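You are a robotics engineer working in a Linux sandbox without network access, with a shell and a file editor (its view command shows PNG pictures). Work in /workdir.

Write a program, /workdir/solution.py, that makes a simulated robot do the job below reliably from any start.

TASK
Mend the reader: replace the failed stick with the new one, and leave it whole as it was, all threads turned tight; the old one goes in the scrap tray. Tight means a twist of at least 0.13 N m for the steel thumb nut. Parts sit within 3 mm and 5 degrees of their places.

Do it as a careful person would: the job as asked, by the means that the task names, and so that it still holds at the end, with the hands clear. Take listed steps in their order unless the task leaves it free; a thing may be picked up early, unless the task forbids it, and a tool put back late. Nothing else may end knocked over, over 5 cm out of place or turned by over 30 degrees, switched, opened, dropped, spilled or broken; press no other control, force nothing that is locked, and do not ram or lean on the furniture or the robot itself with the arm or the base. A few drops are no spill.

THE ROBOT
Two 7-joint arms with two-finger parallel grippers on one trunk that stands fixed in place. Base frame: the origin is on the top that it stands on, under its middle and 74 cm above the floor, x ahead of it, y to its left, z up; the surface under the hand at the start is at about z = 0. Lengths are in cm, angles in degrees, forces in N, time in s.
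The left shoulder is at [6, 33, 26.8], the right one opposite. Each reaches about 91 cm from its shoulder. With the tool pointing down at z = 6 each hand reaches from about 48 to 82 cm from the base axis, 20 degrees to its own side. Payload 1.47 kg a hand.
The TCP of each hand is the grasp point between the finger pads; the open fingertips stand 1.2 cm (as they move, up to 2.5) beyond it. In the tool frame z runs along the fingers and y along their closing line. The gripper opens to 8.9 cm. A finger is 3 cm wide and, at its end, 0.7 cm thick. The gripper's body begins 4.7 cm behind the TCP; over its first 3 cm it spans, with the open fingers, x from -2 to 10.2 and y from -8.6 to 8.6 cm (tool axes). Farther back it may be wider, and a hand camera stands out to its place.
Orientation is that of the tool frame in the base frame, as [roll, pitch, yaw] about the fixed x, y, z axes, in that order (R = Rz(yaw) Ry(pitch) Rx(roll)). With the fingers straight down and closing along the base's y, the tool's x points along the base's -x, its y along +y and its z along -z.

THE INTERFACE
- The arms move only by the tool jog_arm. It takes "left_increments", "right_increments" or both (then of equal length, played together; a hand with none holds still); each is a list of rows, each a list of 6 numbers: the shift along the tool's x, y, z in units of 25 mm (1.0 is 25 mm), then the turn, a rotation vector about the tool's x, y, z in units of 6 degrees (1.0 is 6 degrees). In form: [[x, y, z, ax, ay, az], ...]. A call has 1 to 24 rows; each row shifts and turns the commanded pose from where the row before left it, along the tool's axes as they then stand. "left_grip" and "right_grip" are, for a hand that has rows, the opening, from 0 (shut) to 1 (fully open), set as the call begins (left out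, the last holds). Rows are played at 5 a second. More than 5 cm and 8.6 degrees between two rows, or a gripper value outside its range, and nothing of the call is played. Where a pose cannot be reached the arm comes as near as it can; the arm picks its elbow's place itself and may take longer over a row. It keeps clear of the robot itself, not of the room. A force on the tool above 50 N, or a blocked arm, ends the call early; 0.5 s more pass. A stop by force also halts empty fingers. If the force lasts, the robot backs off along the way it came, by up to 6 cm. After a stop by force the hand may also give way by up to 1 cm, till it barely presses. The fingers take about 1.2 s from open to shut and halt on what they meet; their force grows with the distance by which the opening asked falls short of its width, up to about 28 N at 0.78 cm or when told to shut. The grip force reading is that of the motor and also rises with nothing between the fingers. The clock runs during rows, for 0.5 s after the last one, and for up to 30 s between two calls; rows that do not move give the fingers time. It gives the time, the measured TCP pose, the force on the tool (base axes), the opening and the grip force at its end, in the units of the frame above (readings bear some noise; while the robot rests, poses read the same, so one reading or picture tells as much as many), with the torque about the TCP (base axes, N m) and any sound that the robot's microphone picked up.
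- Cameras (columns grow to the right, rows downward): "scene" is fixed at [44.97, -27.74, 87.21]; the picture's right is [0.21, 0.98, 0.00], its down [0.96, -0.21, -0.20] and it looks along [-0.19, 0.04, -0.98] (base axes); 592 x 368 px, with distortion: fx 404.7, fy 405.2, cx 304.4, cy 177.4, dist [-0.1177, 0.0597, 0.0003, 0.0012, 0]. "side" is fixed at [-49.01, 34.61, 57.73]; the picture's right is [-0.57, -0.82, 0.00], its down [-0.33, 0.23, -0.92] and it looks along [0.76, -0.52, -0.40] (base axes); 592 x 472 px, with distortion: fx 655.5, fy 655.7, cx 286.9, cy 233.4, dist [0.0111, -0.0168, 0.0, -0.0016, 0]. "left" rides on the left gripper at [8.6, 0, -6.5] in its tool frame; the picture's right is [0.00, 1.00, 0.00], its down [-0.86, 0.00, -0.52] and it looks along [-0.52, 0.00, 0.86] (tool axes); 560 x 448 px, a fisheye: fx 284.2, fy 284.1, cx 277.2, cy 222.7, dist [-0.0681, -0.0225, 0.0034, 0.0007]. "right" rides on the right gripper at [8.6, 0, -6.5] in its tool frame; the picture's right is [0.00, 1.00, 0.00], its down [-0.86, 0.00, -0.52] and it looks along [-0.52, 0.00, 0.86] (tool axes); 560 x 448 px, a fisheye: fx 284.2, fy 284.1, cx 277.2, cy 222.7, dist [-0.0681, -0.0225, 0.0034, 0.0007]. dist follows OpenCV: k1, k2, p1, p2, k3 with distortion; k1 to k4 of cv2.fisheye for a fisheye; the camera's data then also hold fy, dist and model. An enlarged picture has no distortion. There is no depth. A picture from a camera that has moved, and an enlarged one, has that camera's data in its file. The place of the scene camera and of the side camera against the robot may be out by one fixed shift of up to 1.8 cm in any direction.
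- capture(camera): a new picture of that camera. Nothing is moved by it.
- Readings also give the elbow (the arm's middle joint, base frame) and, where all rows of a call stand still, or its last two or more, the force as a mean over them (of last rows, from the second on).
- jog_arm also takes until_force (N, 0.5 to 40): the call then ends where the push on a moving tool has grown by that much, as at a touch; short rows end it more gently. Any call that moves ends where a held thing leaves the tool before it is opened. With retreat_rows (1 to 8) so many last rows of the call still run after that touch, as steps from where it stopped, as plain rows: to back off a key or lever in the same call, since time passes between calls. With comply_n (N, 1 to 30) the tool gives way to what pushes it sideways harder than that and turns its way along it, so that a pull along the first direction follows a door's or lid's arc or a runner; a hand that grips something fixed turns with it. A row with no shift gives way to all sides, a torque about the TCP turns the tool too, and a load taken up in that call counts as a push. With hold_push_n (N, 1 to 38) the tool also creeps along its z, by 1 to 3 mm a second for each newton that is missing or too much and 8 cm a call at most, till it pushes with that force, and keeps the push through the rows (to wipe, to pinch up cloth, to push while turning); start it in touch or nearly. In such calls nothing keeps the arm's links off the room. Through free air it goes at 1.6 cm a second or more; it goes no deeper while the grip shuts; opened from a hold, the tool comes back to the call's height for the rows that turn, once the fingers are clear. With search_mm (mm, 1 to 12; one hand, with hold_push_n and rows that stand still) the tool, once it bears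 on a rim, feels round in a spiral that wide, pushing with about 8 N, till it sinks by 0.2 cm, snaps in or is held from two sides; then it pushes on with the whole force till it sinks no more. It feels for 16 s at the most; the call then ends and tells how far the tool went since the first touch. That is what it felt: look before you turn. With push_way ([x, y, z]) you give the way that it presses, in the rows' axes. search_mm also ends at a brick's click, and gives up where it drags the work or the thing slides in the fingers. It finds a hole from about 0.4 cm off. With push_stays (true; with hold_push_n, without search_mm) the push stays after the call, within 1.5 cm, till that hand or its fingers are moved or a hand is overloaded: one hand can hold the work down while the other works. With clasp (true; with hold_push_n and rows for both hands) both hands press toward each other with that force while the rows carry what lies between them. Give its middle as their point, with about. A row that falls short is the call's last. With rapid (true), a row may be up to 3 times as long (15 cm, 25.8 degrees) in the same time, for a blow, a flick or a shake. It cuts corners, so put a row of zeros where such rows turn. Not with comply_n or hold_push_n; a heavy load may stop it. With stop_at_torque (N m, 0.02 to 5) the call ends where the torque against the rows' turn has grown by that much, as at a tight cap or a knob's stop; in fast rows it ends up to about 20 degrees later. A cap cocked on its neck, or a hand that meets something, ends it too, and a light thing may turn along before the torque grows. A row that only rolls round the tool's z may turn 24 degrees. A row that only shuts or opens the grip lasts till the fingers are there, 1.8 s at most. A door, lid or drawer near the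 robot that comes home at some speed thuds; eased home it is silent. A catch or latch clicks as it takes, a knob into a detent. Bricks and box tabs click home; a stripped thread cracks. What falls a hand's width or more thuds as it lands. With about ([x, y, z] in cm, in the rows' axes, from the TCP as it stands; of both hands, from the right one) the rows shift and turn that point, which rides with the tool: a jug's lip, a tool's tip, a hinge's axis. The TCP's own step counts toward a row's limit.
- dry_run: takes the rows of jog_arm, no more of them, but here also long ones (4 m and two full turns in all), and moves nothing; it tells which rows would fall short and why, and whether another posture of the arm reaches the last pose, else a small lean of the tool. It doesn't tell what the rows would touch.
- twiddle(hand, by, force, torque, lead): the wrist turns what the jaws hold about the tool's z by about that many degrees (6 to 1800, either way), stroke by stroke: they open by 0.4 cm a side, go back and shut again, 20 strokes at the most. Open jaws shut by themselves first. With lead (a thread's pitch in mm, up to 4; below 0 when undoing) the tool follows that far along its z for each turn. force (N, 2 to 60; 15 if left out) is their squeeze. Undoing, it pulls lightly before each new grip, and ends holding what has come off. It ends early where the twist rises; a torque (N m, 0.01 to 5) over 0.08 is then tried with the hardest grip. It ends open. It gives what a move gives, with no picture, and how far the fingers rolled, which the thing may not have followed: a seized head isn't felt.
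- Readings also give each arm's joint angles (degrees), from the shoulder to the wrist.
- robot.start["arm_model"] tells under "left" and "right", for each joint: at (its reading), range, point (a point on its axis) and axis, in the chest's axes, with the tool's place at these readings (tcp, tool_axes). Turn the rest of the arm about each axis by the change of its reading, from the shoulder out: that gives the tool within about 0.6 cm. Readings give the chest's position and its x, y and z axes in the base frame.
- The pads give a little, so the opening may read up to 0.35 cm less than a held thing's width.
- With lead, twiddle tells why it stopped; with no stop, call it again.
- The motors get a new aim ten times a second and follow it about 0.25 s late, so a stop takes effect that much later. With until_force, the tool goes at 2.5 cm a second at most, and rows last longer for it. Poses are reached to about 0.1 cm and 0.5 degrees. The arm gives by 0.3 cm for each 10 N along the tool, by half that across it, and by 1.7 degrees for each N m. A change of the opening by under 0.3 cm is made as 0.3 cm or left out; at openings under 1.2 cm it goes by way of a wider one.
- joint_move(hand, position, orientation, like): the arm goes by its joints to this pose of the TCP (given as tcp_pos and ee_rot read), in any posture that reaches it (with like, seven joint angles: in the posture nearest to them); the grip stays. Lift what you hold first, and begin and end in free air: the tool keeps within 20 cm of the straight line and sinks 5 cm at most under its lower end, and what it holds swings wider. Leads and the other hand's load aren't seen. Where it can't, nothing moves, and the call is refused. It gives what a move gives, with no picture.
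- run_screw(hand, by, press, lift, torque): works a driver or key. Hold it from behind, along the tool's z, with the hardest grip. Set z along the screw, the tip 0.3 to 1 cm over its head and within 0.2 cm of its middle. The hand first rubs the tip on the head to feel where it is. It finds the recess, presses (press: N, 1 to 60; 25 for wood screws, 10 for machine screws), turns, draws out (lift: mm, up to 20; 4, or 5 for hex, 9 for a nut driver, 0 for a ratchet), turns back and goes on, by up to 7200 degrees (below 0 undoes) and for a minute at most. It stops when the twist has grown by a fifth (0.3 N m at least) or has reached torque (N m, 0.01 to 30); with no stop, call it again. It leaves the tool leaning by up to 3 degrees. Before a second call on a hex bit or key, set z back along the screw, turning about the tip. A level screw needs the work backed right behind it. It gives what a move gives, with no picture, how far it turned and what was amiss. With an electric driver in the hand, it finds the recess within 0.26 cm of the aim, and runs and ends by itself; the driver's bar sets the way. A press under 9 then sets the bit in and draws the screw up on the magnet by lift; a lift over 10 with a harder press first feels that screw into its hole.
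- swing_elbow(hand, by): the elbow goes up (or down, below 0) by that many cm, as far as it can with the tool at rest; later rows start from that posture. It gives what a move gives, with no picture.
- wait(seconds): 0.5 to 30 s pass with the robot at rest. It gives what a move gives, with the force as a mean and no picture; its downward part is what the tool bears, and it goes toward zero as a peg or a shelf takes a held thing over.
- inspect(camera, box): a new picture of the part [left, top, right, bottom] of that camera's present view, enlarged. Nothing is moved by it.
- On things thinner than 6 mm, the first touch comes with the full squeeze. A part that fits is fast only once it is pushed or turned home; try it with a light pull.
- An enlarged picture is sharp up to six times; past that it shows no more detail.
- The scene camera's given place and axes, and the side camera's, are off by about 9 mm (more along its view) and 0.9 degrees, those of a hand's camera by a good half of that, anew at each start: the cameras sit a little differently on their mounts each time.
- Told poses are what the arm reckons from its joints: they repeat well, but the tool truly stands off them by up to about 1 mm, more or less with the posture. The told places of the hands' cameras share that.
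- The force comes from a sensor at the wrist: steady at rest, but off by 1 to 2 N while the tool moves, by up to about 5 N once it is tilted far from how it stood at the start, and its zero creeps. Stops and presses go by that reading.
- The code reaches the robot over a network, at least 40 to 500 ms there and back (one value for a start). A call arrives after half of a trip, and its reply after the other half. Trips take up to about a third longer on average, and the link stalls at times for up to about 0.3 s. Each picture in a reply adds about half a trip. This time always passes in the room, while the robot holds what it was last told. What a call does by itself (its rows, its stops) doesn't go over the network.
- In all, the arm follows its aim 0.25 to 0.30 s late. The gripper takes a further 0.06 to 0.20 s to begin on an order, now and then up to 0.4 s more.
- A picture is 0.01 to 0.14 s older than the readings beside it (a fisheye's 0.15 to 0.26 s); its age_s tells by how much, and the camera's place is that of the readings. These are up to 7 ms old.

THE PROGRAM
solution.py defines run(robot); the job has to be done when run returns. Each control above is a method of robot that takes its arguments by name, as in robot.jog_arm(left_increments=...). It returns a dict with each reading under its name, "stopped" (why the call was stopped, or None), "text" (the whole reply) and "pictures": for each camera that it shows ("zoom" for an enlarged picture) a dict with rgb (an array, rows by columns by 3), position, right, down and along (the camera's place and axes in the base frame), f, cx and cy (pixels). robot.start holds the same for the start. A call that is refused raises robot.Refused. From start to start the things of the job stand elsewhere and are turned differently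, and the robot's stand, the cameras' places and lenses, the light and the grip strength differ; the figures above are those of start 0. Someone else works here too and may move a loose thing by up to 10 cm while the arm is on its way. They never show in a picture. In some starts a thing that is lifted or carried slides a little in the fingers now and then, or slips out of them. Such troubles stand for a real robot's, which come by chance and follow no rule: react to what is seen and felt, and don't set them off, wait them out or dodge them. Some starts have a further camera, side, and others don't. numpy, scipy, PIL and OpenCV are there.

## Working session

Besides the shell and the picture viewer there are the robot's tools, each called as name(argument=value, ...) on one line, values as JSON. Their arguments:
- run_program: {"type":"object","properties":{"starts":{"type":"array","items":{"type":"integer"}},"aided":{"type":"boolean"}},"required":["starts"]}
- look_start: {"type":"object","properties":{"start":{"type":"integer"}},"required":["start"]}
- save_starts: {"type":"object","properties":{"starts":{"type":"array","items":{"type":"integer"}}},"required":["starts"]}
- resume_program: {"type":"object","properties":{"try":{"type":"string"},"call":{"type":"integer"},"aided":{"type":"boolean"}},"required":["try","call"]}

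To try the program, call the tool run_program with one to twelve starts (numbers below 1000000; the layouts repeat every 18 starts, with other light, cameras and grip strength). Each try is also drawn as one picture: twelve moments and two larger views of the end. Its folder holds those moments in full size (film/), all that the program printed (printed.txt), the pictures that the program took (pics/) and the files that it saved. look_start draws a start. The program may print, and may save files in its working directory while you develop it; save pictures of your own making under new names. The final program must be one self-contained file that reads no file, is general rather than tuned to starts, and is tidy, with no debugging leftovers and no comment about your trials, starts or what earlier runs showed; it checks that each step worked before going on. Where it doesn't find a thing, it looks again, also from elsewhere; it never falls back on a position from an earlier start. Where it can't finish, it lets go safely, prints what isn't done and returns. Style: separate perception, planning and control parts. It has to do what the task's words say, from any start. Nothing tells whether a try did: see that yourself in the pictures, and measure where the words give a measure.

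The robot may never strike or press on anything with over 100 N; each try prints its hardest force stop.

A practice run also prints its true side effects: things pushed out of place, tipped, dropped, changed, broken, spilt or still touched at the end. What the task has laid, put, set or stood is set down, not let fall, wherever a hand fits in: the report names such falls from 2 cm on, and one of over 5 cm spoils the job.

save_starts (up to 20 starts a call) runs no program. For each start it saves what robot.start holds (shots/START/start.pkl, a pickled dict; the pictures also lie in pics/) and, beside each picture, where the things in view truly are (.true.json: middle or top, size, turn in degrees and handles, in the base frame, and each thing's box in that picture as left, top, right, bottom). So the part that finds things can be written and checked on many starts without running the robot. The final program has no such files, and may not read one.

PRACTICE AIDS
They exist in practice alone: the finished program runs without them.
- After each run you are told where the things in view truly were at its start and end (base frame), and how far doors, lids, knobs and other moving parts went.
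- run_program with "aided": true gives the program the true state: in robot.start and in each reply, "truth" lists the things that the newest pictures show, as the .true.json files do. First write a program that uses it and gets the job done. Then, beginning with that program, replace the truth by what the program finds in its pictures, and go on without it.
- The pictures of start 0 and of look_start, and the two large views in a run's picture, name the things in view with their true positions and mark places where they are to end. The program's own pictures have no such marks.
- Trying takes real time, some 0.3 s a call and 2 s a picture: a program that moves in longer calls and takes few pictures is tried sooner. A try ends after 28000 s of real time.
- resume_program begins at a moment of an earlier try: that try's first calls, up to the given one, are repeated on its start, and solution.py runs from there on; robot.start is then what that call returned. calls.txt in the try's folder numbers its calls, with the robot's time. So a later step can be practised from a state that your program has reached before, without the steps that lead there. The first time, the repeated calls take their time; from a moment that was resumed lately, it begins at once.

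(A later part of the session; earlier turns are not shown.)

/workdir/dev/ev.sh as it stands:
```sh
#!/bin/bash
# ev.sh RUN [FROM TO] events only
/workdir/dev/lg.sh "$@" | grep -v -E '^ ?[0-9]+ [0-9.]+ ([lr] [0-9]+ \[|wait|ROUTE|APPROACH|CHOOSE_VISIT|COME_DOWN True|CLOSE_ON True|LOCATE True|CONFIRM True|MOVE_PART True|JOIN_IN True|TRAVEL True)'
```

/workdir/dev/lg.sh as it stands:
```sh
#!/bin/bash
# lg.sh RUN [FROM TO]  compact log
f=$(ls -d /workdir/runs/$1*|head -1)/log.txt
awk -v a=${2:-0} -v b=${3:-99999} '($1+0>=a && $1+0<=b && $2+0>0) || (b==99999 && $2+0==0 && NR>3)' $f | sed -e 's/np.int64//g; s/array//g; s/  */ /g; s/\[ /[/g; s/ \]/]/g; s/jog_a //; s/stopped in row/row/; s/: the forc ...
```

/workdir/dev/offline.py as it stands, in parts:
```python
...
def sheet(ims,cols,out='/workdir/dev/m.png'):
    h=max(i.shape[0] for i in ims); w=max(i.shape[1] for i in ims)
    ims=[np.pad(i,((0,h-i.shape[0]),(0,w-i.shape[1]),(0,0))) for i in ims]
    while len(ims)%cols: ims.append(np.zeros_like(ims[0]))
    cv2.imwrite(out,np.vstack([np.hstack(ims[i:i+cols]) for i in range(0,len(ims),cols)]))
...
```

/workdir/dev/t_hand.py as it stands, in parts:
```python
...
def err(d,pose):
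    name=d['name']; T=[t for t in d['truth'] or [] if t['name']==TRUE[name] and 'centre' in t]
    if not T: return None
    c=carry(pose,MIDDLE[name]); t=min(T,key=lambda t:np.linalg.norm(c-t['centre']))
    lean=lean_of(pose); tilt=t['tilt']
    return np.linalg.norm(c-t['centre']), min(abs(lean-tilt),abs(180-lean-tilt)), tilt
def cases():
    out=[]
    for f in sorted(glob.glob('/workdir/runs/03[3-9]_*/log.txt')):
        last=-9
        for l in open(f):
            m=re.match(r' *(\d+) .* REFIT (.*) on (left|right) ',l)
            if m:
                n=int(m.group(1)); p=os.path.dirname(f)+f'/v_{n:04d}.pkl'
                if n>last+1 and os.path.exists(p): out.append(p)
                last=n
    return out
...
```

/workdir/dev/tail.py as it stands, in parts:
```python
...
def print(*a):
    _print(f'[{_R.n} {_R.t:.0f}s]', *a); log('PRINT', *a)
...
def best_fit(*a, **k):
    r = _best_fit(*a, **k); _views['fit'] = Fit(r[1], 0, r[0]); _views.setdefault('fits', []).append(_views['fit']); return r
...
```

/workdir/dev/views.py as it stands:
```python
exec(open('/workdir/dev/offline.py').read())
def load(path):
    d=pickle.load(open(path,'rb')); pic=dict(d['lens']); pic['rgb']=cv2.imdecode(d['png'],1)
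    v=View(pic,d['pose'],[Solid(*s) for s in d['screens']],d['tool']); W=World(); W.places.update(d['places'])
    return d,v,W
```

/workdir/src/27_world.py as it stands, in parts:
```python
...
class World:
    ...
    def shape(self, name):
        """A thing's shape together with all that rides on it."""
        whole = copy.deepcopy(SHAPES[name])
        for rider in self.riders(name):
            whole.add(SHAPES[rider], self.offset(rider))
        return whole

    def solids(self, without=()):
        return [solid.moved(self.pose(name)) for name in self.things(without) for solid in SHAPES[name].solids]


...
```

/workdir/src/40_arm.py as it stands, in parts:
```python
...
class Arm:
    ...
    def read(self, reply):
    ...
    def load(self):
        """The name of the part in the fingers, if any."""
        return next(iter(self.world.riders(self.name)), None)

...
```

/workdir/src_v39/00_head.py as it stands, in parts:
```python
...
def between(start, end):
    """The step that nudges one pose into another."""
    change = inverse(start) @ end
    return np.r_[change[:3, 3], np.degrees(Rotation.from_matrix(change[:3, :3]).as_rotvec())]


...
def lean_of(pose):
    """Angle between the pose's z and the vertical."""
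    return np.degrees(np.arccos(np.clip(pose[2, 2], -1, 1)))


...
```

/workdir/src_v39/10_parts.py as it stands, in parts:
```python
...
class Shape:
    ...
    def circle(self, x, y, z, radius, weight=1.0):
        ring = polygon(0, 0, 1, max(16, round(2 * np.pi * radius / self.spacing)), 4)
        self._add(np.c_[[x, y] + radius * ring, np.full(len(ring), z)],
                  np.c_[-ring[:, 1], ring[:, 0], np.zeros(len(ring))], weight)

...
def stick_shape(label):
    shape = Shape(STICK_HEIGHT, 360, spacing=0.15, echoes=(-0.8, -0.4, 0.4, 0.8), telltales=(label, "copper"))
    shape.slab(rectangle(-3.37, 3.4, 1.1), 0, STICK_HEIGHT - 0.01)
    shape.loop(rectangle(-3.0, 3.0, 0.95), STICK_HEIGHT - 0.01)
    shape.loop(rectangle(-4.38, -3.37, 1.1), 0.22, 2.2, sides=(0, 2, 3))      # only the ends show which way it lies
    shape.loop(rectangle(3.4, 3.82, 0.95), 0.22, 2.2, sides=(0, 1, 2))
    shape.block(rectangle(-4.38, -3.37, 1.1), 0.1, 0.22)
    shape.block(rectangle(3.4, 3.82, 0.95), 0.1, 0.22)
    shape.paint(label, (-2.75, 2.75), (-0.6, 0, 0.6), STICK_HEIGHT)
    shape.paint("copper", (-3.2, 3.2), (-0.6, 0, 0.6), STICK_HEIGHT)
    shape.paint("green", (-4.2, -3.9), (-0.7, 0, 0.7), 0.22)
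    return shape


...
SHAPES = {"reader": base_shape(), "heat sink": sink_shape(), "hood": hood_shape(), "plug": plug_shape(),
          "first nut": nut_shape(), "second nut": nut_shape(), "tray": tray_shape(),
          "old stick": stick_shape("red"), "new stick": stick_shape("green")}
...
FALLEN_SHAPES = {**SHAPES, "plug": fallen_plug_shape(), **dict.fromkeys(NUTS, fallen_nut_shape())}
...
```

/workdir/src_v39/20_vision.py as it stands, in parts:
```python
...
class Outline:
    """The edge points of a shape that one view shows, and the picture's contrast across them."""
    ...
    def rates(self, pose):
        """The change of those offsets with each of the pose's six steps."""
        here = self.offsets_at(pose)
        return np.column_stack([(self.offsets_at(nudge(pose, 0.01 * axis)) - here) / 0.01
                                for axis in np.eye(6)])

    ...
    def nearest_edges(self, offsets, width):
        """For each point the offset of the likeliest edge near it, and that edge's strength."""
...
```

```bash
cd /workdir; cp -r src src_v49; dev/lg.sh 049_start141 500 540 | grep -v -E "ROUTE|APPROACH|CHOOSE" | cut -c1-200 | head -60
```

```text
 500 1029.3 r 8 [-0.59 0.01 2.35 -0.04 0.03 0.05] force=5 -> [33.76, -60.79, 2.94] [-179.9, -13.9, -81.6] F [0.1, 0.1, 0.1] T [0.0, 0.01, 0.0] w 3.2 
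 500 1029.3 COME_DOWN True
 501 1030.9 r 1 [0 0 0 0 0 0] grip=1.2 -> [33.76, -60.8, 2.95] [-179.8, -13.9, -81.6] F [0.1, 0.2, 0.2] T [-0.01, 0.01, -0.01] w 2.2 
 501 1030.9 CLOSE_ON True
 502 1033.6 r 10 [0.53 0.01 -2.13 0.14 -0.05 -0.09] force=9 -> [33.75, -60.82, 5.16] [-179.8, -13.9, -81.7] F [0.2, 0.2, -0.5] T [-0.02, 0.01, -0.02] w 2.2 
 503 1039.5 r 24 [-19.81 12.56 -7.21 -12.6 0.17 50.58] -> [26.07, -34.49, 7.46] [179.8, -13.8, -133.7] F [0.1, 0.2, -0.4] T [-0.04, 0.0, 0.0] w 2.2 q [132 55 -116 169 43 63 105] 
 503 1039.5 TRAVEL True
 504 1039.5 RATE reader right 0.98 [25.53 -34.89 0] yaw -133.6 moved [-0.01 -0.07 0 0.06 0 0.06] ERR [0.03 0.02 -0.05] yaw 0.4 tilt 0
 504 1039.5 LOCATE True
 505 1039.5 REFIT new stick on right True rating 0.84 moved [0.06 -0.01 0.37 0 0.96 -0.17] ERR [-0.01 -0.06 0.39] yaw 0.1 tilt 90
 506 1042.4 r 4 [-0.77 0.08 2.51 0.09 0.97 -0.22] -> [26.04, -34.34, 4.82] [-180.0, -14.7, -133.7] F [0.1, 0.0, -0.3] T [0.0, 0.0, 0.0] w 2.2 
 507 1044.2 r 11 [-0.23 0 0.87 0 0 0] force=4.5 -> [26.08, -34.35, 4.54] [-179.9, -14.7, -133.7] F [-0.1, 0.1, 0.4] T [0.02, 0.0, -0.01] w 2.2 STOP row 5 (right hand) touch
 508 1045.5 wait ([-0.3, 0.3, 0.3], [-0.05, -0.01, 0.01]) ([0.1, 0.0, 0.2], [0.01, 0.01, -0.02]) 
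 509 1050.0 r 19 [-0.05 0 0.19 0 0 0] -> [26.09, -34.44, 4.37] [-179.9, -15.1, -133.7] F [-0.7, -2.5, 0.5] T [-0.07, 0.01, -0.03] w 2.2 
 510 1051.2 r 2 [0.06 -0.07 -0.01 0 0.4 0] -> [26.1, -34.43, 4.39] [-179.9, -15.5, -133.7] F [-0.8, -0.3, 1.0] T [0.04, -0.01, -0.01] w 2.2 
 511 1052.7 r 7 [-0.13 0 0.46 0 0 0] force=4.5 -> [26.1, -34.44, 4.37] [-179.9, -15.4, -133.6] F [-0.2, 0.0, 0.0] T [0.0, 0.01, -0.01] w 2.2 STOP row 4 (right hand) touch
 512 1054.0 wait ([-0.1, 0.4, 0.6], [-0.06, 0.01, 0.01]) ([0.0, 0.0, -0.2], [0.0, 0.01, -0.02]) 
 513 1055.1 r 2 [0.13 0 -0.48 0 0 0] -> [26.09, -34.44, 4.89] [-179.9, -15.4, -133.6] F [0.2, 0.1, -0.5] T [-0.01, 0.02, -0.01] w 2.2 
 514 1056.5 r 3 [-0.03 0 0.1 -0.01 -0.54 -0.1] -> [26.07, -34.44, 4.72] [179.9, -14.9, -133.6] F [0.1, -0.1, -0.5] T [0.03, 0.01, -0.02] w 2.2 
 515 1058.3 r 10 [-0.21 0 0.78 0 0 0] force=4.5 -> [26.1, -34.46, 4.48] [179.9, -14.9, -133.6] F [-0.2, 0.0, 0.3] T [0.02, 0.01, 0.0] w 2.2 STOP row 6 (right hand) touch
 516 1059.6 wait ([-0.2, 0.1, 0.3], [-0.01, -0.01, 0.01]) ([0.0, 0.0, 0.2], [0.02, 0.0, -0.01]) 
 517 1064.2 r 19 [-0.05 0 0.19 0 0 0] -> [26.11, -34.5, 4.38] [179.9, -15.2, -133.6] F [-0.7, -0.4, 3.4] T [-0.12, 0.11, 0.01] w 2.2 
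 518 1065.4 r 2 [0.05 -0.03 -0.09 0 0.3 0] -> [26.11, -34.5, 4.4] [179.9, -14.9, -133.6] F [0.0, 0.5, 0.5] T [-0.04, 0.03, -0.02] w 2.2 
 519 1066.9 r 7 [-0.13 0 0.47 0 0 0] force=4.5 -> [26.11, -34.5, 4.38] [179.9, -14.9, -133.6] F [0.0, 0.2, 0.0] T [-0.02, 0.02, -0.02] w 2.2 STOP row 4 (right hand) touch
 520 1068.2 wait ([-0.1, 0.3, 0.5], [-0.05, 0.0, 0.02]) ([0.0, 0.0, -0.2], [-0.01, 0.01, -0.01]) 
 521 1069.4 r 2 [0.13 0 -0.48 0 0 0] -> [26.09, -34.51, 4.87] [180.0, -14.9, -133.6] F [0.1, 0.2, -0.6] T [-0.03, 0.01, -0.02] w 2.2 
 522 1070.7 r 3 [-0.07 0.25 0.09 0.16 -0.04 -0.1] -> [25.95, -34.28, 4.74] [179.9, -15.0, -133.6] F [-0.2, 0.0, 0.5] T [-0.03, 0.05, -0.01] w 2.2 
 523 1072.2 r 11 [-0.21 0 0.8 0 0 0] force=4.5 -> [25.97, -34.26, 4.74] [179.9, -14.9, -133.6] F [0.3, 0.4, 0.4] T [0.0, 0.05, -0.02] w 2.2 STOP row 4 (right hand) touch
 524 1073.5 wait ([-0.1, 0.4, 0.5], [-0.06, 0.01, 0.02]) ([0.5, 0.3, 0.4], [-0.01, 0.05, -0.02]) 
 525 1078.1 r 19 [-0.05 0 0.19 0 0 0] -> [25.96, -34.34, 4.58] [-179.8, -14.9, -133.6] F [0.1, 0.2, -0.5] T [-0.03, 0.01, -0.01] w 2.2 
 526 1079.2 r 2 [0.07 -0.05 -0.02 0.3 0 0] -> [25.96, -34.33, 4.57] [-179.8, -15.0, -133.6] F [0.1, 0.3, -0.5] T [-0.03, 0.0, -0.01] w 2.2 
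 527 1081.3 r 9 [-0.17 0 0.63 0 0 0] force=4.5 -> [25.96, -34.42, 4.34] [-179.8, -14.9, -133.6] F [0.1, 0.6, 0.3] T [-0.02, 0.02, -0.02] w 2.2 STOP row 7 (right hand) touch
 528 1082.6 wait ([-0.2, 0.3, 0.5], [-0.04, -0.01, 0.02]) ([0.1, 0.3, 0.0], [-0.01, 0.0, -0.01]) 
 529 1083.8 r 2 [0.13 0 -0.48 0 0 0] -> [25.97, -34.35, 4.78] [-179.8, -15.0, -133.6] F [0.0, 0.1, -0.6] T [-0.02, -0.01, -0.01] w 2.2 
 530 1085.1 r 3 [0.04 -0.03 0.07 -0.11 -0.07 -0.1] -> [25.92, -34.43, 4.79] [-179.8, -15.0, -133.6] F [0.0, 0.1, -0.6] T [-0.02, 0.0, -0.01] w 2.2 
 531 1087.5 r 11 [-0.22 0 0.84 0 0 0] force=4.5 -> [25.95, -34.4, 4.33] [-179.8, -14.9, -133.6] F [0.0, 0.3, 0.0] T [0.0, -0.01, 0.0] w 2.2 STOP row 8 (right hand) touch
 532 1088.8 wait ([-0.2, 0.3, 0.4], [-0.05, 0.0, 0.01]) ([0.1, 0.1, 0.0], [0.0, -0.03, 0.0]) 
 533 1093.4 r 19 [-0.05 0 0.19 0 0 0] -> [25.88, -34.49, 4.35] [-179.8, -14.9, -133.4] F [-3.0, -1.6, 8.2] T [0.09, 0.02, -0.07] w 2.2 
 534 1094.6 r 2 [0.17 -0.01 -0.18 0.05 0 -0.19] -> [25.83, -34.55, 4.34] [-179.7, -14.9, -133.3] F [-0.2, 1.8, 0.2] T [0.02, 0.03, -0.04] w 2.2 
 535 1095.9 r 6 [-0.11 0 0.41 0 0 0] force=4.5 -> [25.83, -34.55, 4.34] [-179.7, -15.0, -133.3] F [-0.1, 0.6, 0.3] T [-0.02, 0.01, -0.02] w 2.2 STOP row 3 (right hand) touch
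 536 1097.2 wait ([-0.2, 0.4, 0.4], [-0.06, -0.01, 0.01]) ([-0.2, 0.5, 0.1], [-0.04, 0.01, -0.01]) 
 537 1098.4 r 2 [0.13 0 -0.48 0 0 0] -> [25.82, -34.56, 4.85] [-179.6, -15.0, -133.3] F [0.1, 0.1, -0.5] T [-0.01, 0.01, 0.0] w 2.2 
 538 1099.8 r 3 [-0.4 -0.02 -0.03 -0.32 -0.14 0.19] -> [26.11, -34.28, 4.71] [-179.7, -15.0, -133.3] F [0.0, 0.1, -0.6] T [-0.03, -0.01, 0.0] w 2.2 
 539 1101.3 r 10 [-0.2 0 0.77 0 0 0] force=4.5 -> [26.1, -34.28, 4.64] [-179.7, -15.0, -133.3] F [0.0, 0.7, -0.2] T [-0.03, 0.03, -0.02] w 2.2 STOP row 4 (right hand) touch
 540 1102.6 wait ([-0.3, 0.3, 0.4], [-0.05, -0.03, 0.01]) ([-0.1, 0.5, -0.2], [-0.04, 0.03, -0.02]) 
```

```bash
cd /workdir; dev/ev.sh 049_start133 460 694 | grep -E "REFIT|THREAD|SLIDE|RATE reader" | cut -c1-170 | head -50
```

```text
 460 926.2 REFIT old stick on tray True rating 1.00 moved [0 0 0.03 0 -0.02 -0.02] ERR [0.06 0.06 0.03] yaw 0.2 tilt 90
 469 950.7 RATE reader left 0.98 [36.96 -3.66 -0.01] yaw -63.8 moved [-0.01 -0.04 -0.01 0 0.02 0.04] ERR [-0.04 0.04 -0.06] yaw 0.2 tilt 0
 470 950.7 REFIT new stick on left True rating 0.89 moved [0.08 0.01 0.33 -0.02 2.43 -0.13] ERR [0.01 -0.05 0.39] yaw 0.4 tilt 90
 510 1025.7 THREAD_ON False
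 510 1025.7 SLIDE_ON False
 513 1029.4 RATE reader left 0.99 [36.77 -3.5 0.01] yaw -63.4 moved [-0.22 -0.1 0.01 0 0 0.34] ERR [-0.03 0 -0.04] yaw 0.6 tilt 0
 514 1029.4 REFIT new stick on left True rating 0.84 moved [-0.01 0 0.03 -0.01 1.62 -0.02] ERR [0.05 -0.1 0.35] yaw 0.4 tilt 91
 554 1104.1 THREAD_ON False
 554 1104.1 SLIDE_ON False
 557 1111.7 REFIT new stick on left True rating 0.87 moved [-0.02 0 -0.29 -0.01 0.78 0.07] ERR [0.01 -0.01 0.31] yaw -0.2 tilt 91
 565 1129.4 REFIT new stick on left True rating 0.90 moved [0.07 0.01 0.09 0 0.04 0.02] ERR [-0.05 -0.16 0.39] yaw -0.1 tilt 92
 572 1139.9 REFIT new stick on None True rating 0.97 moved [-0.13 0.01 -0.05 0.01 -0.15 -0.01] ERR [0 0.08 -0.05] yaw 0.5 tilt 90
 581 1158.4 RATE reader left 0.98 [36.71 -3.32 -0.02] yaw -63.5 moved [-0.19 0.02 -0.02 -0.02 0.04 -0.05] ERR [0.01 0.08 -0.07] yaw 0.5 tilt 0
 582 1158.4 REFIT new stick on left True rating 0.91 moved [0.07 0.01 0.35 -0.04 2.8 -0.09] ERR [0.02 -0.08 0.33] yaw -0.5 tilt 90
 622 1232.9 THREAD_ON False
 622 1232.9 SLIDE_ON False
 625 1236.6 RATE reader left 0.99 [36.59 -3.14 -0.01] yaw -63.2 moved [-0.21 -0.02 -0.01 -0.01 0.04 0.26] ERR [0 -0.04 -0.06] yaw -0.2 tilt 0
 626 1236.6 REFIT new stick on left True rating 0.85 moved [-0.03 0 -0.01 -0.01 1.42 0.01] ERR [0.05 -0.05 0.35] yaw -0.5 tilt 91
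 667 1314.8 THREAD_ON False
 667 1314.8 SLIDE_ON False
 670 1320.3 REFIT new stick on left True rating 0.84 moved [0.02 0 0.09 -0.01 2.91 -0.06] ERR [0.01 -0.11 0.32] yaw -0.0 tilt 89
 677 1331.3 REFIT new stick on None True rating 0.97 moved [-0.06 0.03 -0.03 -0.01 -0.01 0.11] ERR [0.03 0.08 -0.03] yaw -0.1 tilt 90
 686 1349.7 RATE reader left 0.99 [36.58 -3.16 -0.01] yaw -63.1 moved [0.01 -0.02 -0.01 0 0.06 0.12] ERR [-0.02 0.04 -0.06] yaw -0.1 tilt 0
 687 1349.7 REFIT new stick on left True rating 0.86 moved [0 -0.02 -0.06 0 -0.44 0.02] ERR [-0.01 0.09 -0.03] yaw -0.4 tilt 90
 689 1355.6 THREAD_ON True
 690 1356.8 SLIDE_ON True
 693 1359.8 RATE reader left 0.83 [36.57 -3.2 0.01] yaw -63.2 moved [0.04 -0.03 0.01 -0.28 -0.09 -0.05] ERR [-0.02 0 -0.04] yaw -0.2 tilt 0
 694 1359.8 REFIT new stick on reader True rating 0.98 moved [-0.01 0.02 0 -0.01 0.03 0.32] ERR [-0.04 0.08 0.01] yaw 0.2 tilt 90
```

```bash
cd /workdir; cat > /tmp/s1.py <<'EOF'
__name__='x'; exec(open('/workdir/dev/t_hand.py').read())
ims=[]
for p in ('049_start141/v_0505','049_start133/v_0470'):
    d,v,W=load(f'/workdir/runs/{p}.pkl'); name=d['name']; shape=SHAPES[name]; others=W.solids(without=[name]); g=d['guess']
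    slack=(0.03,0.03,0.03,0.3,0.3,0.3)
    for sp in ((0.4,0,0.3,0,5,0),(1.2,0,0.8,0,18,0),(0.15,0,0.1,0,2,0)):
        r,pose=best_fit(v,shape,g,sp,slack,others); print(p,sp,round(r,2),between(g,pose),round(err(d,pose)[0],2))
        if sp[0]!=1.2:
            o=Outline(v,shape,pose,3,others); im=np.ascontiguousarray(v.rgb[:,:,::-1]); e,s=o.nearest_edges(np.zeros(len(o.points)),1.5)
            for q,ee,ss in zip(o.pixels,e,s): cv2.circle(im,tuple(int(x) for x in q*16),18,(0,255,0) if abs(ee)<1.5 and ss>.35 else (0,0,255),-1,cv2.LINE_AA,4)
            ims.append(im)
sheet(ims,2)
EOF
python3 /tmp/s1.py
```

```text
049_start141/v_0505 (0.4, 0, 0.3, 0, 5, 0) 0.84 [ 0.06 -0.01  0.37 -0.    0.96 -0.17] 0.39
049_start141/v_0505 (1.2, 0, 0.8, 0, 18, 0) 0.85 [-0.06  0.02 -0.91 -0.03 -6.86  0.02] 0.95
049_start141/v_0505 (0.15, 0, 0.1, 0, 2, 0) 0.95 [-0.01 -0.05 -0.03  0.05 -0.42 -0.08] 0.04
049_start133/v_0470 (0.4, 0, 0.3, 0, 5, 0) 0.89 [ 0.08  0.01  0.33 -0.02  2.43 -0.13] 0.39
049_start133/v_0470 (1.2, 0, 0.8, 0, 18, 0) 0.86 [-0.04 -0.03 -0.04  0.01 -0.25  0.03] 0.1
049_start133/v_0470 (0.15, 0, 0.1, 0, 2, 0) 0.95 [-0.04 -0.03 -0.03  0.   -0.21  0.02] 0.1
```

View /workdir/dev/m.png

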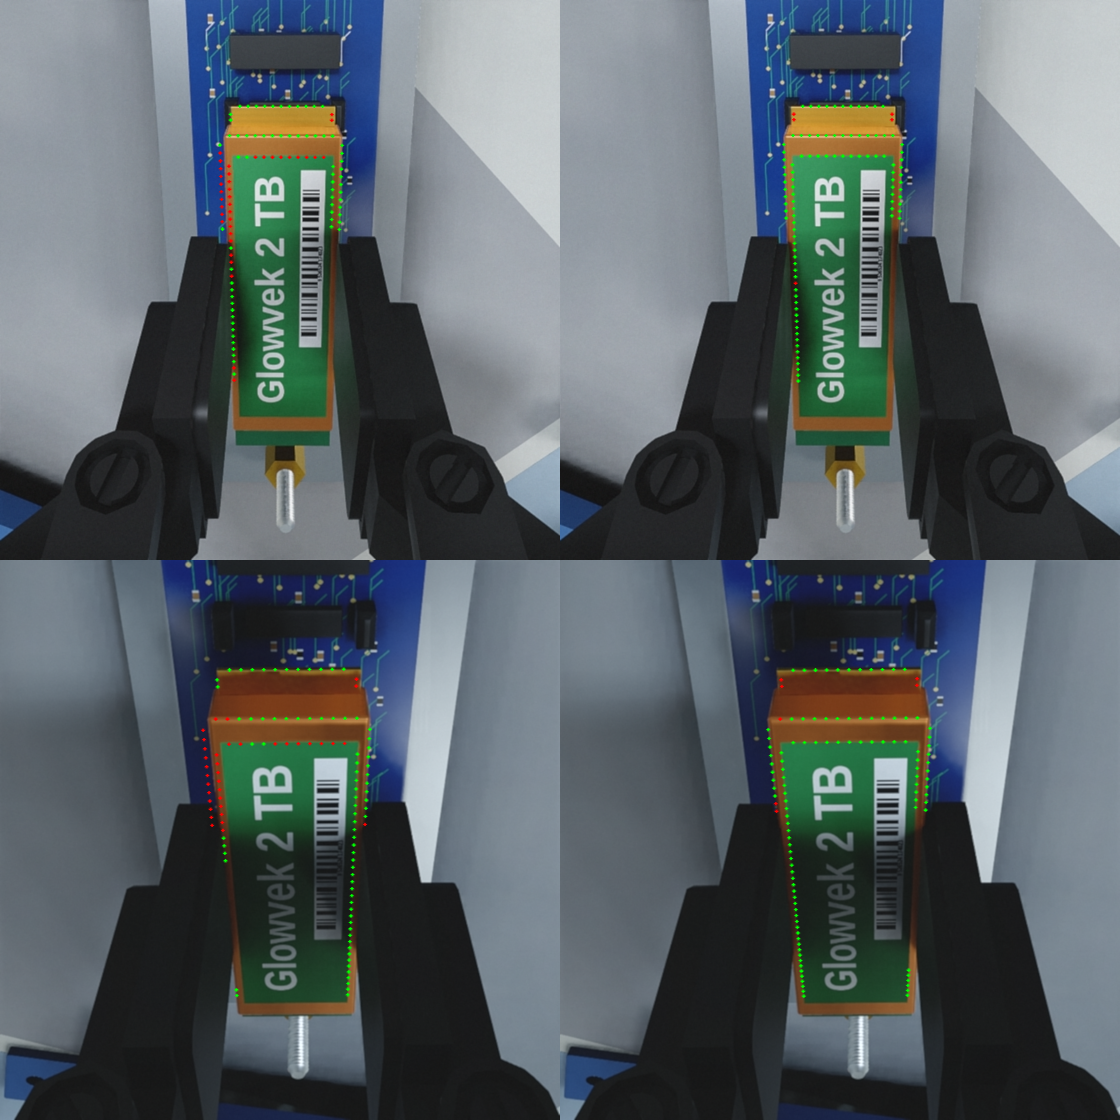

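```bash
cd /workdir; python3 - <<'EOF'
import re
t=open('dev/t_hand.py').read()
t=t.replace("lean=lean_of(pose); tilt=t['tilt']","lean=lean_of(pose); tilt=abs(t['tilt']-90) if 'stick' in name else t['tilt']")
t=t.replace("return np.linalg.norm(c-t['centre']), min(abs(lean-tilt),abs(180-lean-tilt)), tilt","return np.linalg.norm(c-t['centre']), 0 if 'stick' in name else min(abs(lean-tilt),abs(180-lean-tilt)), tilt, (c-t['centre'])@pose[:3,:3]")
t=t.replace("03[3-9]_*","0[3-9][3-9]_*")
open('dev/t_hand.py','w').write(t)
EOF
cat > /tmp/s2.py <<'EOF'
__name__='x'; exec(open('/workdir/dev/t_hand.py').read())
# measure model edges of the stick on good in-hand fits
acc=collections.defaultdict(list)
for p in cases():
    d=pickle.load(open(p,'rb'))
    if 'stick' not in d['name']: continue
    d,v,W=load(p); shape=SHAPES[d['name']]; others=W.solids(without=[d['name']])
    r,pose=best_fit(v,shape,d['guess'],(0.15,0.06,0.1,0,2,0),(0.03,0.03,0.03,0.3,0.3,0.3),others); e=err(d,pose)
    if r<.85 or e is None or e[0]>.15: continue
    o=Outline(v,shape,pose,12,others); ed,s=o.nearest_edges(np.zeros(len(o.points)),4); rates=o.rates(pose)
    for q,a,b,rt in zip(o.points,ed,s,rates):
        if b<.4: continue
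        k=0 if abs(rt[0])>abs(rt[1]) else 1
        acc['xy'[k],round(abs(q[k]) if k else q[k],2),round(q[2],2), int(np.sign(q[0])) if q[2]<.5 else 0].append(a/rt[k]*(np.sign(q[1]) if k else 1))
for k,a in sorted(acc.items()):
    if len(a)>15: print(k,len(a),np.percentile(a,[25,50,75]).round(3).tolist())
EOF
python3 /tmp/s2.py | sed 's/np.float64//g'
```

```text
('x', (-4.38), (0.22), -1) 650 [-0.002, 0.0, 0.002]
('x', (-3.37), (0.79), 0) 650 [-0.037, -0.026, -0.007]
('x', (-3.0), (0.79), 0) 561 [-0.007, 0.002, 0.008]
('x', (3.0), (0.79), 0) 726 [-0.0, 0.002, 0.006]
('x', (3.4), (0.79), 0) 780 [-0.008, -0.004, 0.001]
('x', (3.82), (0.22), 1) 627 [-0.002, 0.0, 0.003]
('y', (0.95), (0.22), 1) 226 [0.053, 0.057, 0.059]
('y', (0.95), (0.79), 0) 4752 [-0.002, 0.0, 0.002]
('y', (1.1), (0.22), -1) 490 [-0.002, 0.0, 0.002]
('y', (1.1), (0.79), 0) 2208 [-0.011, -0.002, 0.002]
```

```bash
cd /workdir; sed -i 's/rectangle(3.4, 3.82, 0.95)/rectangle(3.4, 3.82, 1.0)/g; s/-3\.37/-3.4/g' src/10_parts.py; grep -n "3\.4" src/10_parts.py; cat > /tmp/s3.py <<'EOF'
__name__='x'; exec(open('/workdir/dev/t_hand.py').read())
V={'still':(0.12,0.06,0.1,0,2,0),'narrow':(0.4,0,0.3,0,5,0),'narrowy':(0.4,0.08,0.3,0,5,0),'wide':(1.2,0,0.8,0,18,0),'widey':(1.2,0.08,0.8,0,18,0)}
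def trial(p):
    d,v,W=load(p); name=d['name']; shape=SHAPES[name]; others=W.solids(without=[name]); guess=d['guess']
    if lean_of(guess)>30: shape=FALLEN_SHAPES[name]
    slack=(0.03,0.03,0.03,0.3,0.3,0.3*bool(shape.repeat)); res={'guess':(0,err(d,guess))}
    for k,sp in V.items():
        t=time.process_time(); r,pose=best_fit(v,shape,guess,sp,slack,others); res[k]=(r,err(d,pose),between(guess,pose),time.process_time()-t)
    return p,name,res
import __main__; __main__.trial=trial; trial.__module__='__main__'
from multiprocessing import Pool
C=[p for p in cases() if '049_start141' not in p or int(p[-8:-4])<700]; print(len(C))
with Pool(2) as P: R=P.map(trial,C,4)
pickle.dump(R,open('/tmp/hand2.pkl','wb'))
EOF
time timeout 575 python3 /tmp/s3.py
```

```text
115:    shape.loop(rectangle(-3.4, 6.6, 2.4), PLATE_TOP)
193:    shape.slab(rectangle(-3.4, 3.4, 1.1), 0, STICK_HEIGHT - 0.01)
195:    shape.loop(rectangle(-4.38, -3.4, 1.1), 0.22, 2.2, sides=(0, 2, 3))      # only the ends show which way it lies
196:    shape.loop(rectangle(3.4, 3.82, 1.0), 0.22, 2.2, sides=(0, 1, 2))
197:    shape.block(rectangle(-4.38, -3.4, 1.1), 0.1, 0.22)
198:    shape.block(rectangle(3.4, 3.82, 1.0), 0.1, 0.22)
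253:                    ((-5.7, -3.4), (-2.2, 2.2), (-12.7, -8.5)),
639
real	6m27.750s
user	12m36.454s
sys	0m8.389s
```

```bash
cd /workdir; cat > /tmp/h4.py <<'EOF'
import pickle,numpy as np,collections,sys
np.set_printoptions(precision=2,suppress=True,linewidth=200)
R=[r for r in pickle.load(open('/tmp/hand2.pkl','rb')) if r[2]['narrow'][1] is not None]
def pick(res,name,keys,prefs):
    c=[(res[k][0]/(p[name=='plug'] if isinstance(p,tuple) else p),k) for k,p in zip(keys,prefs) if res[k][0]>.52]
    return max(c)[1] if c else None
def stats(keys,prefs,show=False):
    bad=collections.Counter(); none=0; E=collections.defaultdict(list)
    for p,name,res in R:
        k=pick(res,name,keys,prefs); g=name.split()[-1]
        if k is None: none+=1; continue
        e=res[k][1]; E[g].append(e[0])
        if e[0]>.25 or e[1]>5:
            bad[g]+=1
            if show: print('  ',p[14:-4],g,k,'guess',round(res['guess'][1][0],2),*[f'{a} {res[a][0]:.2f}/{res[a][1][0]:.2f}/{res[a][1][1]:.0f}' for a in keys])
    print(keys,prefs,'none',none,'bad',dict(bad),{n:round(float(np.percentile(e,90)),2) for n,e in sorted(E.items())})
W=(1.4,1.13)
stats(('narrow','wide'),(1,W))
stats(('narrowy','wide'),(1,W))
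stats(('narrowy','widey'),(1,W))
for s in (1.0,1.03,1.07):
    stats(('still','narrow','wide'),(1,s,(1.4*s,1.13)))
    stats(('still','narrowy','wide'),(1,s,(1.4*s,1.13)))
stats(('still','narrowy','widey'),(1,1.03,(1.2,1.13)))
stats(('still','narrowy','wide'),(1,1.03,(1.4,1.13)),True)
print({k:round(np.mean([r[2][k][3] for r in R]),2) for k in R[0][2] if k!='guess'})
EOF
python3 /tmp/h4.py | cut -c1-230 | head -50
```

```text
('narrow', 'wide') (1, (1.4, 1.13)) none 6 bad {'nut': 6, 'stick': 11, 'plug': 6, 'sink': 1} {'hood': 0.12, 'nut': 0.21, 'plug': 0.19, 'sink': 0.13, 'stick': 0.21}
('narrowy', 'wide') (1, (1.4, 1.13)) none 6 bad {'plug': 6, 'nut': 12, 'stick': 2, 'sink': 1} {'hood': 0.12, 'nut': 0.24, 'plug': 0.19, 'sink': 0.13, 'stick': 0.14}
('narrowy', 'widey') (1, (1.4, 1.13)) none 5 bad {'plug': 7, 'nut': 13, 'stick': 2, 'sink': 1} {'hood': 0.12, 'nut': 0.24, 'plug': 0.2, 'sink': 0.13, 'stick': 0.14}
('still', 'narrow', 'wide') (1, 1.0, (1.4, 1.13)) none 6 bad {'nut': 5, 'stick': 6, 'plug': 5, 'sink': 2} {'hood': 0.12, 'nut': 0.2, 'plug': 0.17, 'sink': 0.12, 'stick': 0.14}
('still', 'narrowy', 'wide') (1, 1.0, (1.4, 1.13)) none 6 bad {'plug': 6, 'nut': 7, 'stick': 2, 'sink': 2} {'hood': 0.12, 'nut': 0.23, 'plug': 0.18, 'sink': 0.12, 'stick': 0.14}
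('still', 'narrow', 'wide') (1, 1.03, (1.442, 1.13)) none 6 bad {'stick': 7, 'sink': 3, 'plug': 3} {'hood': 0.12, 'nut': 0.14, 'plug': 0.17, 'sink': 0.12, 'stick': 0.14}
('still', 'narrowy', 'wide') (1, 1.03, (1.442, 1.13)) none 6 bad {'plug': 5, 'stick': 3, 'sink': 3} {'hood': 0.12, 'nut': 0.14, 'plug': 0.17, 'sink': 0.12, 'stick': 0.14}
('still', 'narrow', 'wide') (1, 1.07, (1.498, 1.13)) none 6 bad {'stick': 7, 'sink': 4, 'plug': 3} {'hood': 0.12, 'nut': 0.14, 'plug': 0.17, 'sink': 0.12, 'stick': 0.14}
('still', 'narrowy', 'wide') (1, 1.07, (1.498, 1.13)) none 6 bad {'plug': 4, 'stick': 3, 'sink': 4} {'hood': 0.12, 'nut': 0.14, 'plug': 0.17, 'sink': 0.12, 'stick': 0.14}
('still', 'narrowy', 'widey') (1, 1.03, (1.2, 1.13)) none 5 bad {'plug': 7, 'stick': 3, 'sink': 3, 'nut': 1} {'hood': 0.12, 'nut': 0.14, 'plug': 0.17, 'sink': 0.12, 'stick': 0.14}
   033_start29/v_0508 plug narrowy guess 0.18 still 0.86/0.17/1 narrowy 0.95/0.50/0 wide 0.85/0.17/0
   034_start45/v_0545 stick still guess 0.56 still 0.63/0.60/0 narrowy 0.65/0.62/0 wide 0.55/0.19/0
   037_start38/v_0400 plug narrowy guess 0.1 still 0.52/0.11/10 narrowy 0.72/0.10/6 wide 0.79/0.15/1
   037_start41/v_0348 sink still guess 0.13 still 0.89/0.11/5 narrowy 0.90/0.16/5 wide 0.64/0.29/5
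   039_start121/v_0444 plug wide guess 0.29 still 0.61/0.27/12 narrowy 0.78/0.09/5 wide 0.95/0.31/0
   039_start121/v_0488 plug wide guess 0.71 still 0.65/0.74/41 narrowy 0.69/0.69/40 wide 0.85/0.51/18
   049_start121/v_0447 plug wide guess 0.28 still 0.63/0.24/10 narrowy 0.72/0.12/5 wide 0.93/0.30/0
   049_start123/v_0806 sink still guess 0.23 still 0.93/0.26/4 narrowy 0.93/0.19/3 wide 0.95/0.09/2
   049_start123/v_0814 sink narrowy guess 0.57 still 0.88/0.50/0 narrowy 0.90/0.30/1 wide 0.95/0.11/1
   049_start133/v_0557 stick narrowy guess 0.6 still 0.87/0.52/0 narrowy 0.93/0.48/0 wide 0.93/0.39/0
   049_start141/v_0549 stick still guess 0.34 still 0.98/0.27/0 narrowy 0.98/0.10/0 wide 0.85/0.34/0
('still', 'narrowy', 'wide') (1, 1.03, (1.4, 1.13)) none 6 bad {'plug': 5, 'stick': 3, 'sink': 3} {'hood': 0.12, 'nut': 0.14, 'plug': 0.17, 'sink': 0.12, 'stick': 0.14}
{'still': np.float64(0.28), 'narrow': np.float64(0.16), 'narrowy': np.float64(0.27), 'wide': np.float64(0.17), 'widey': np.float64(0.29)}
```

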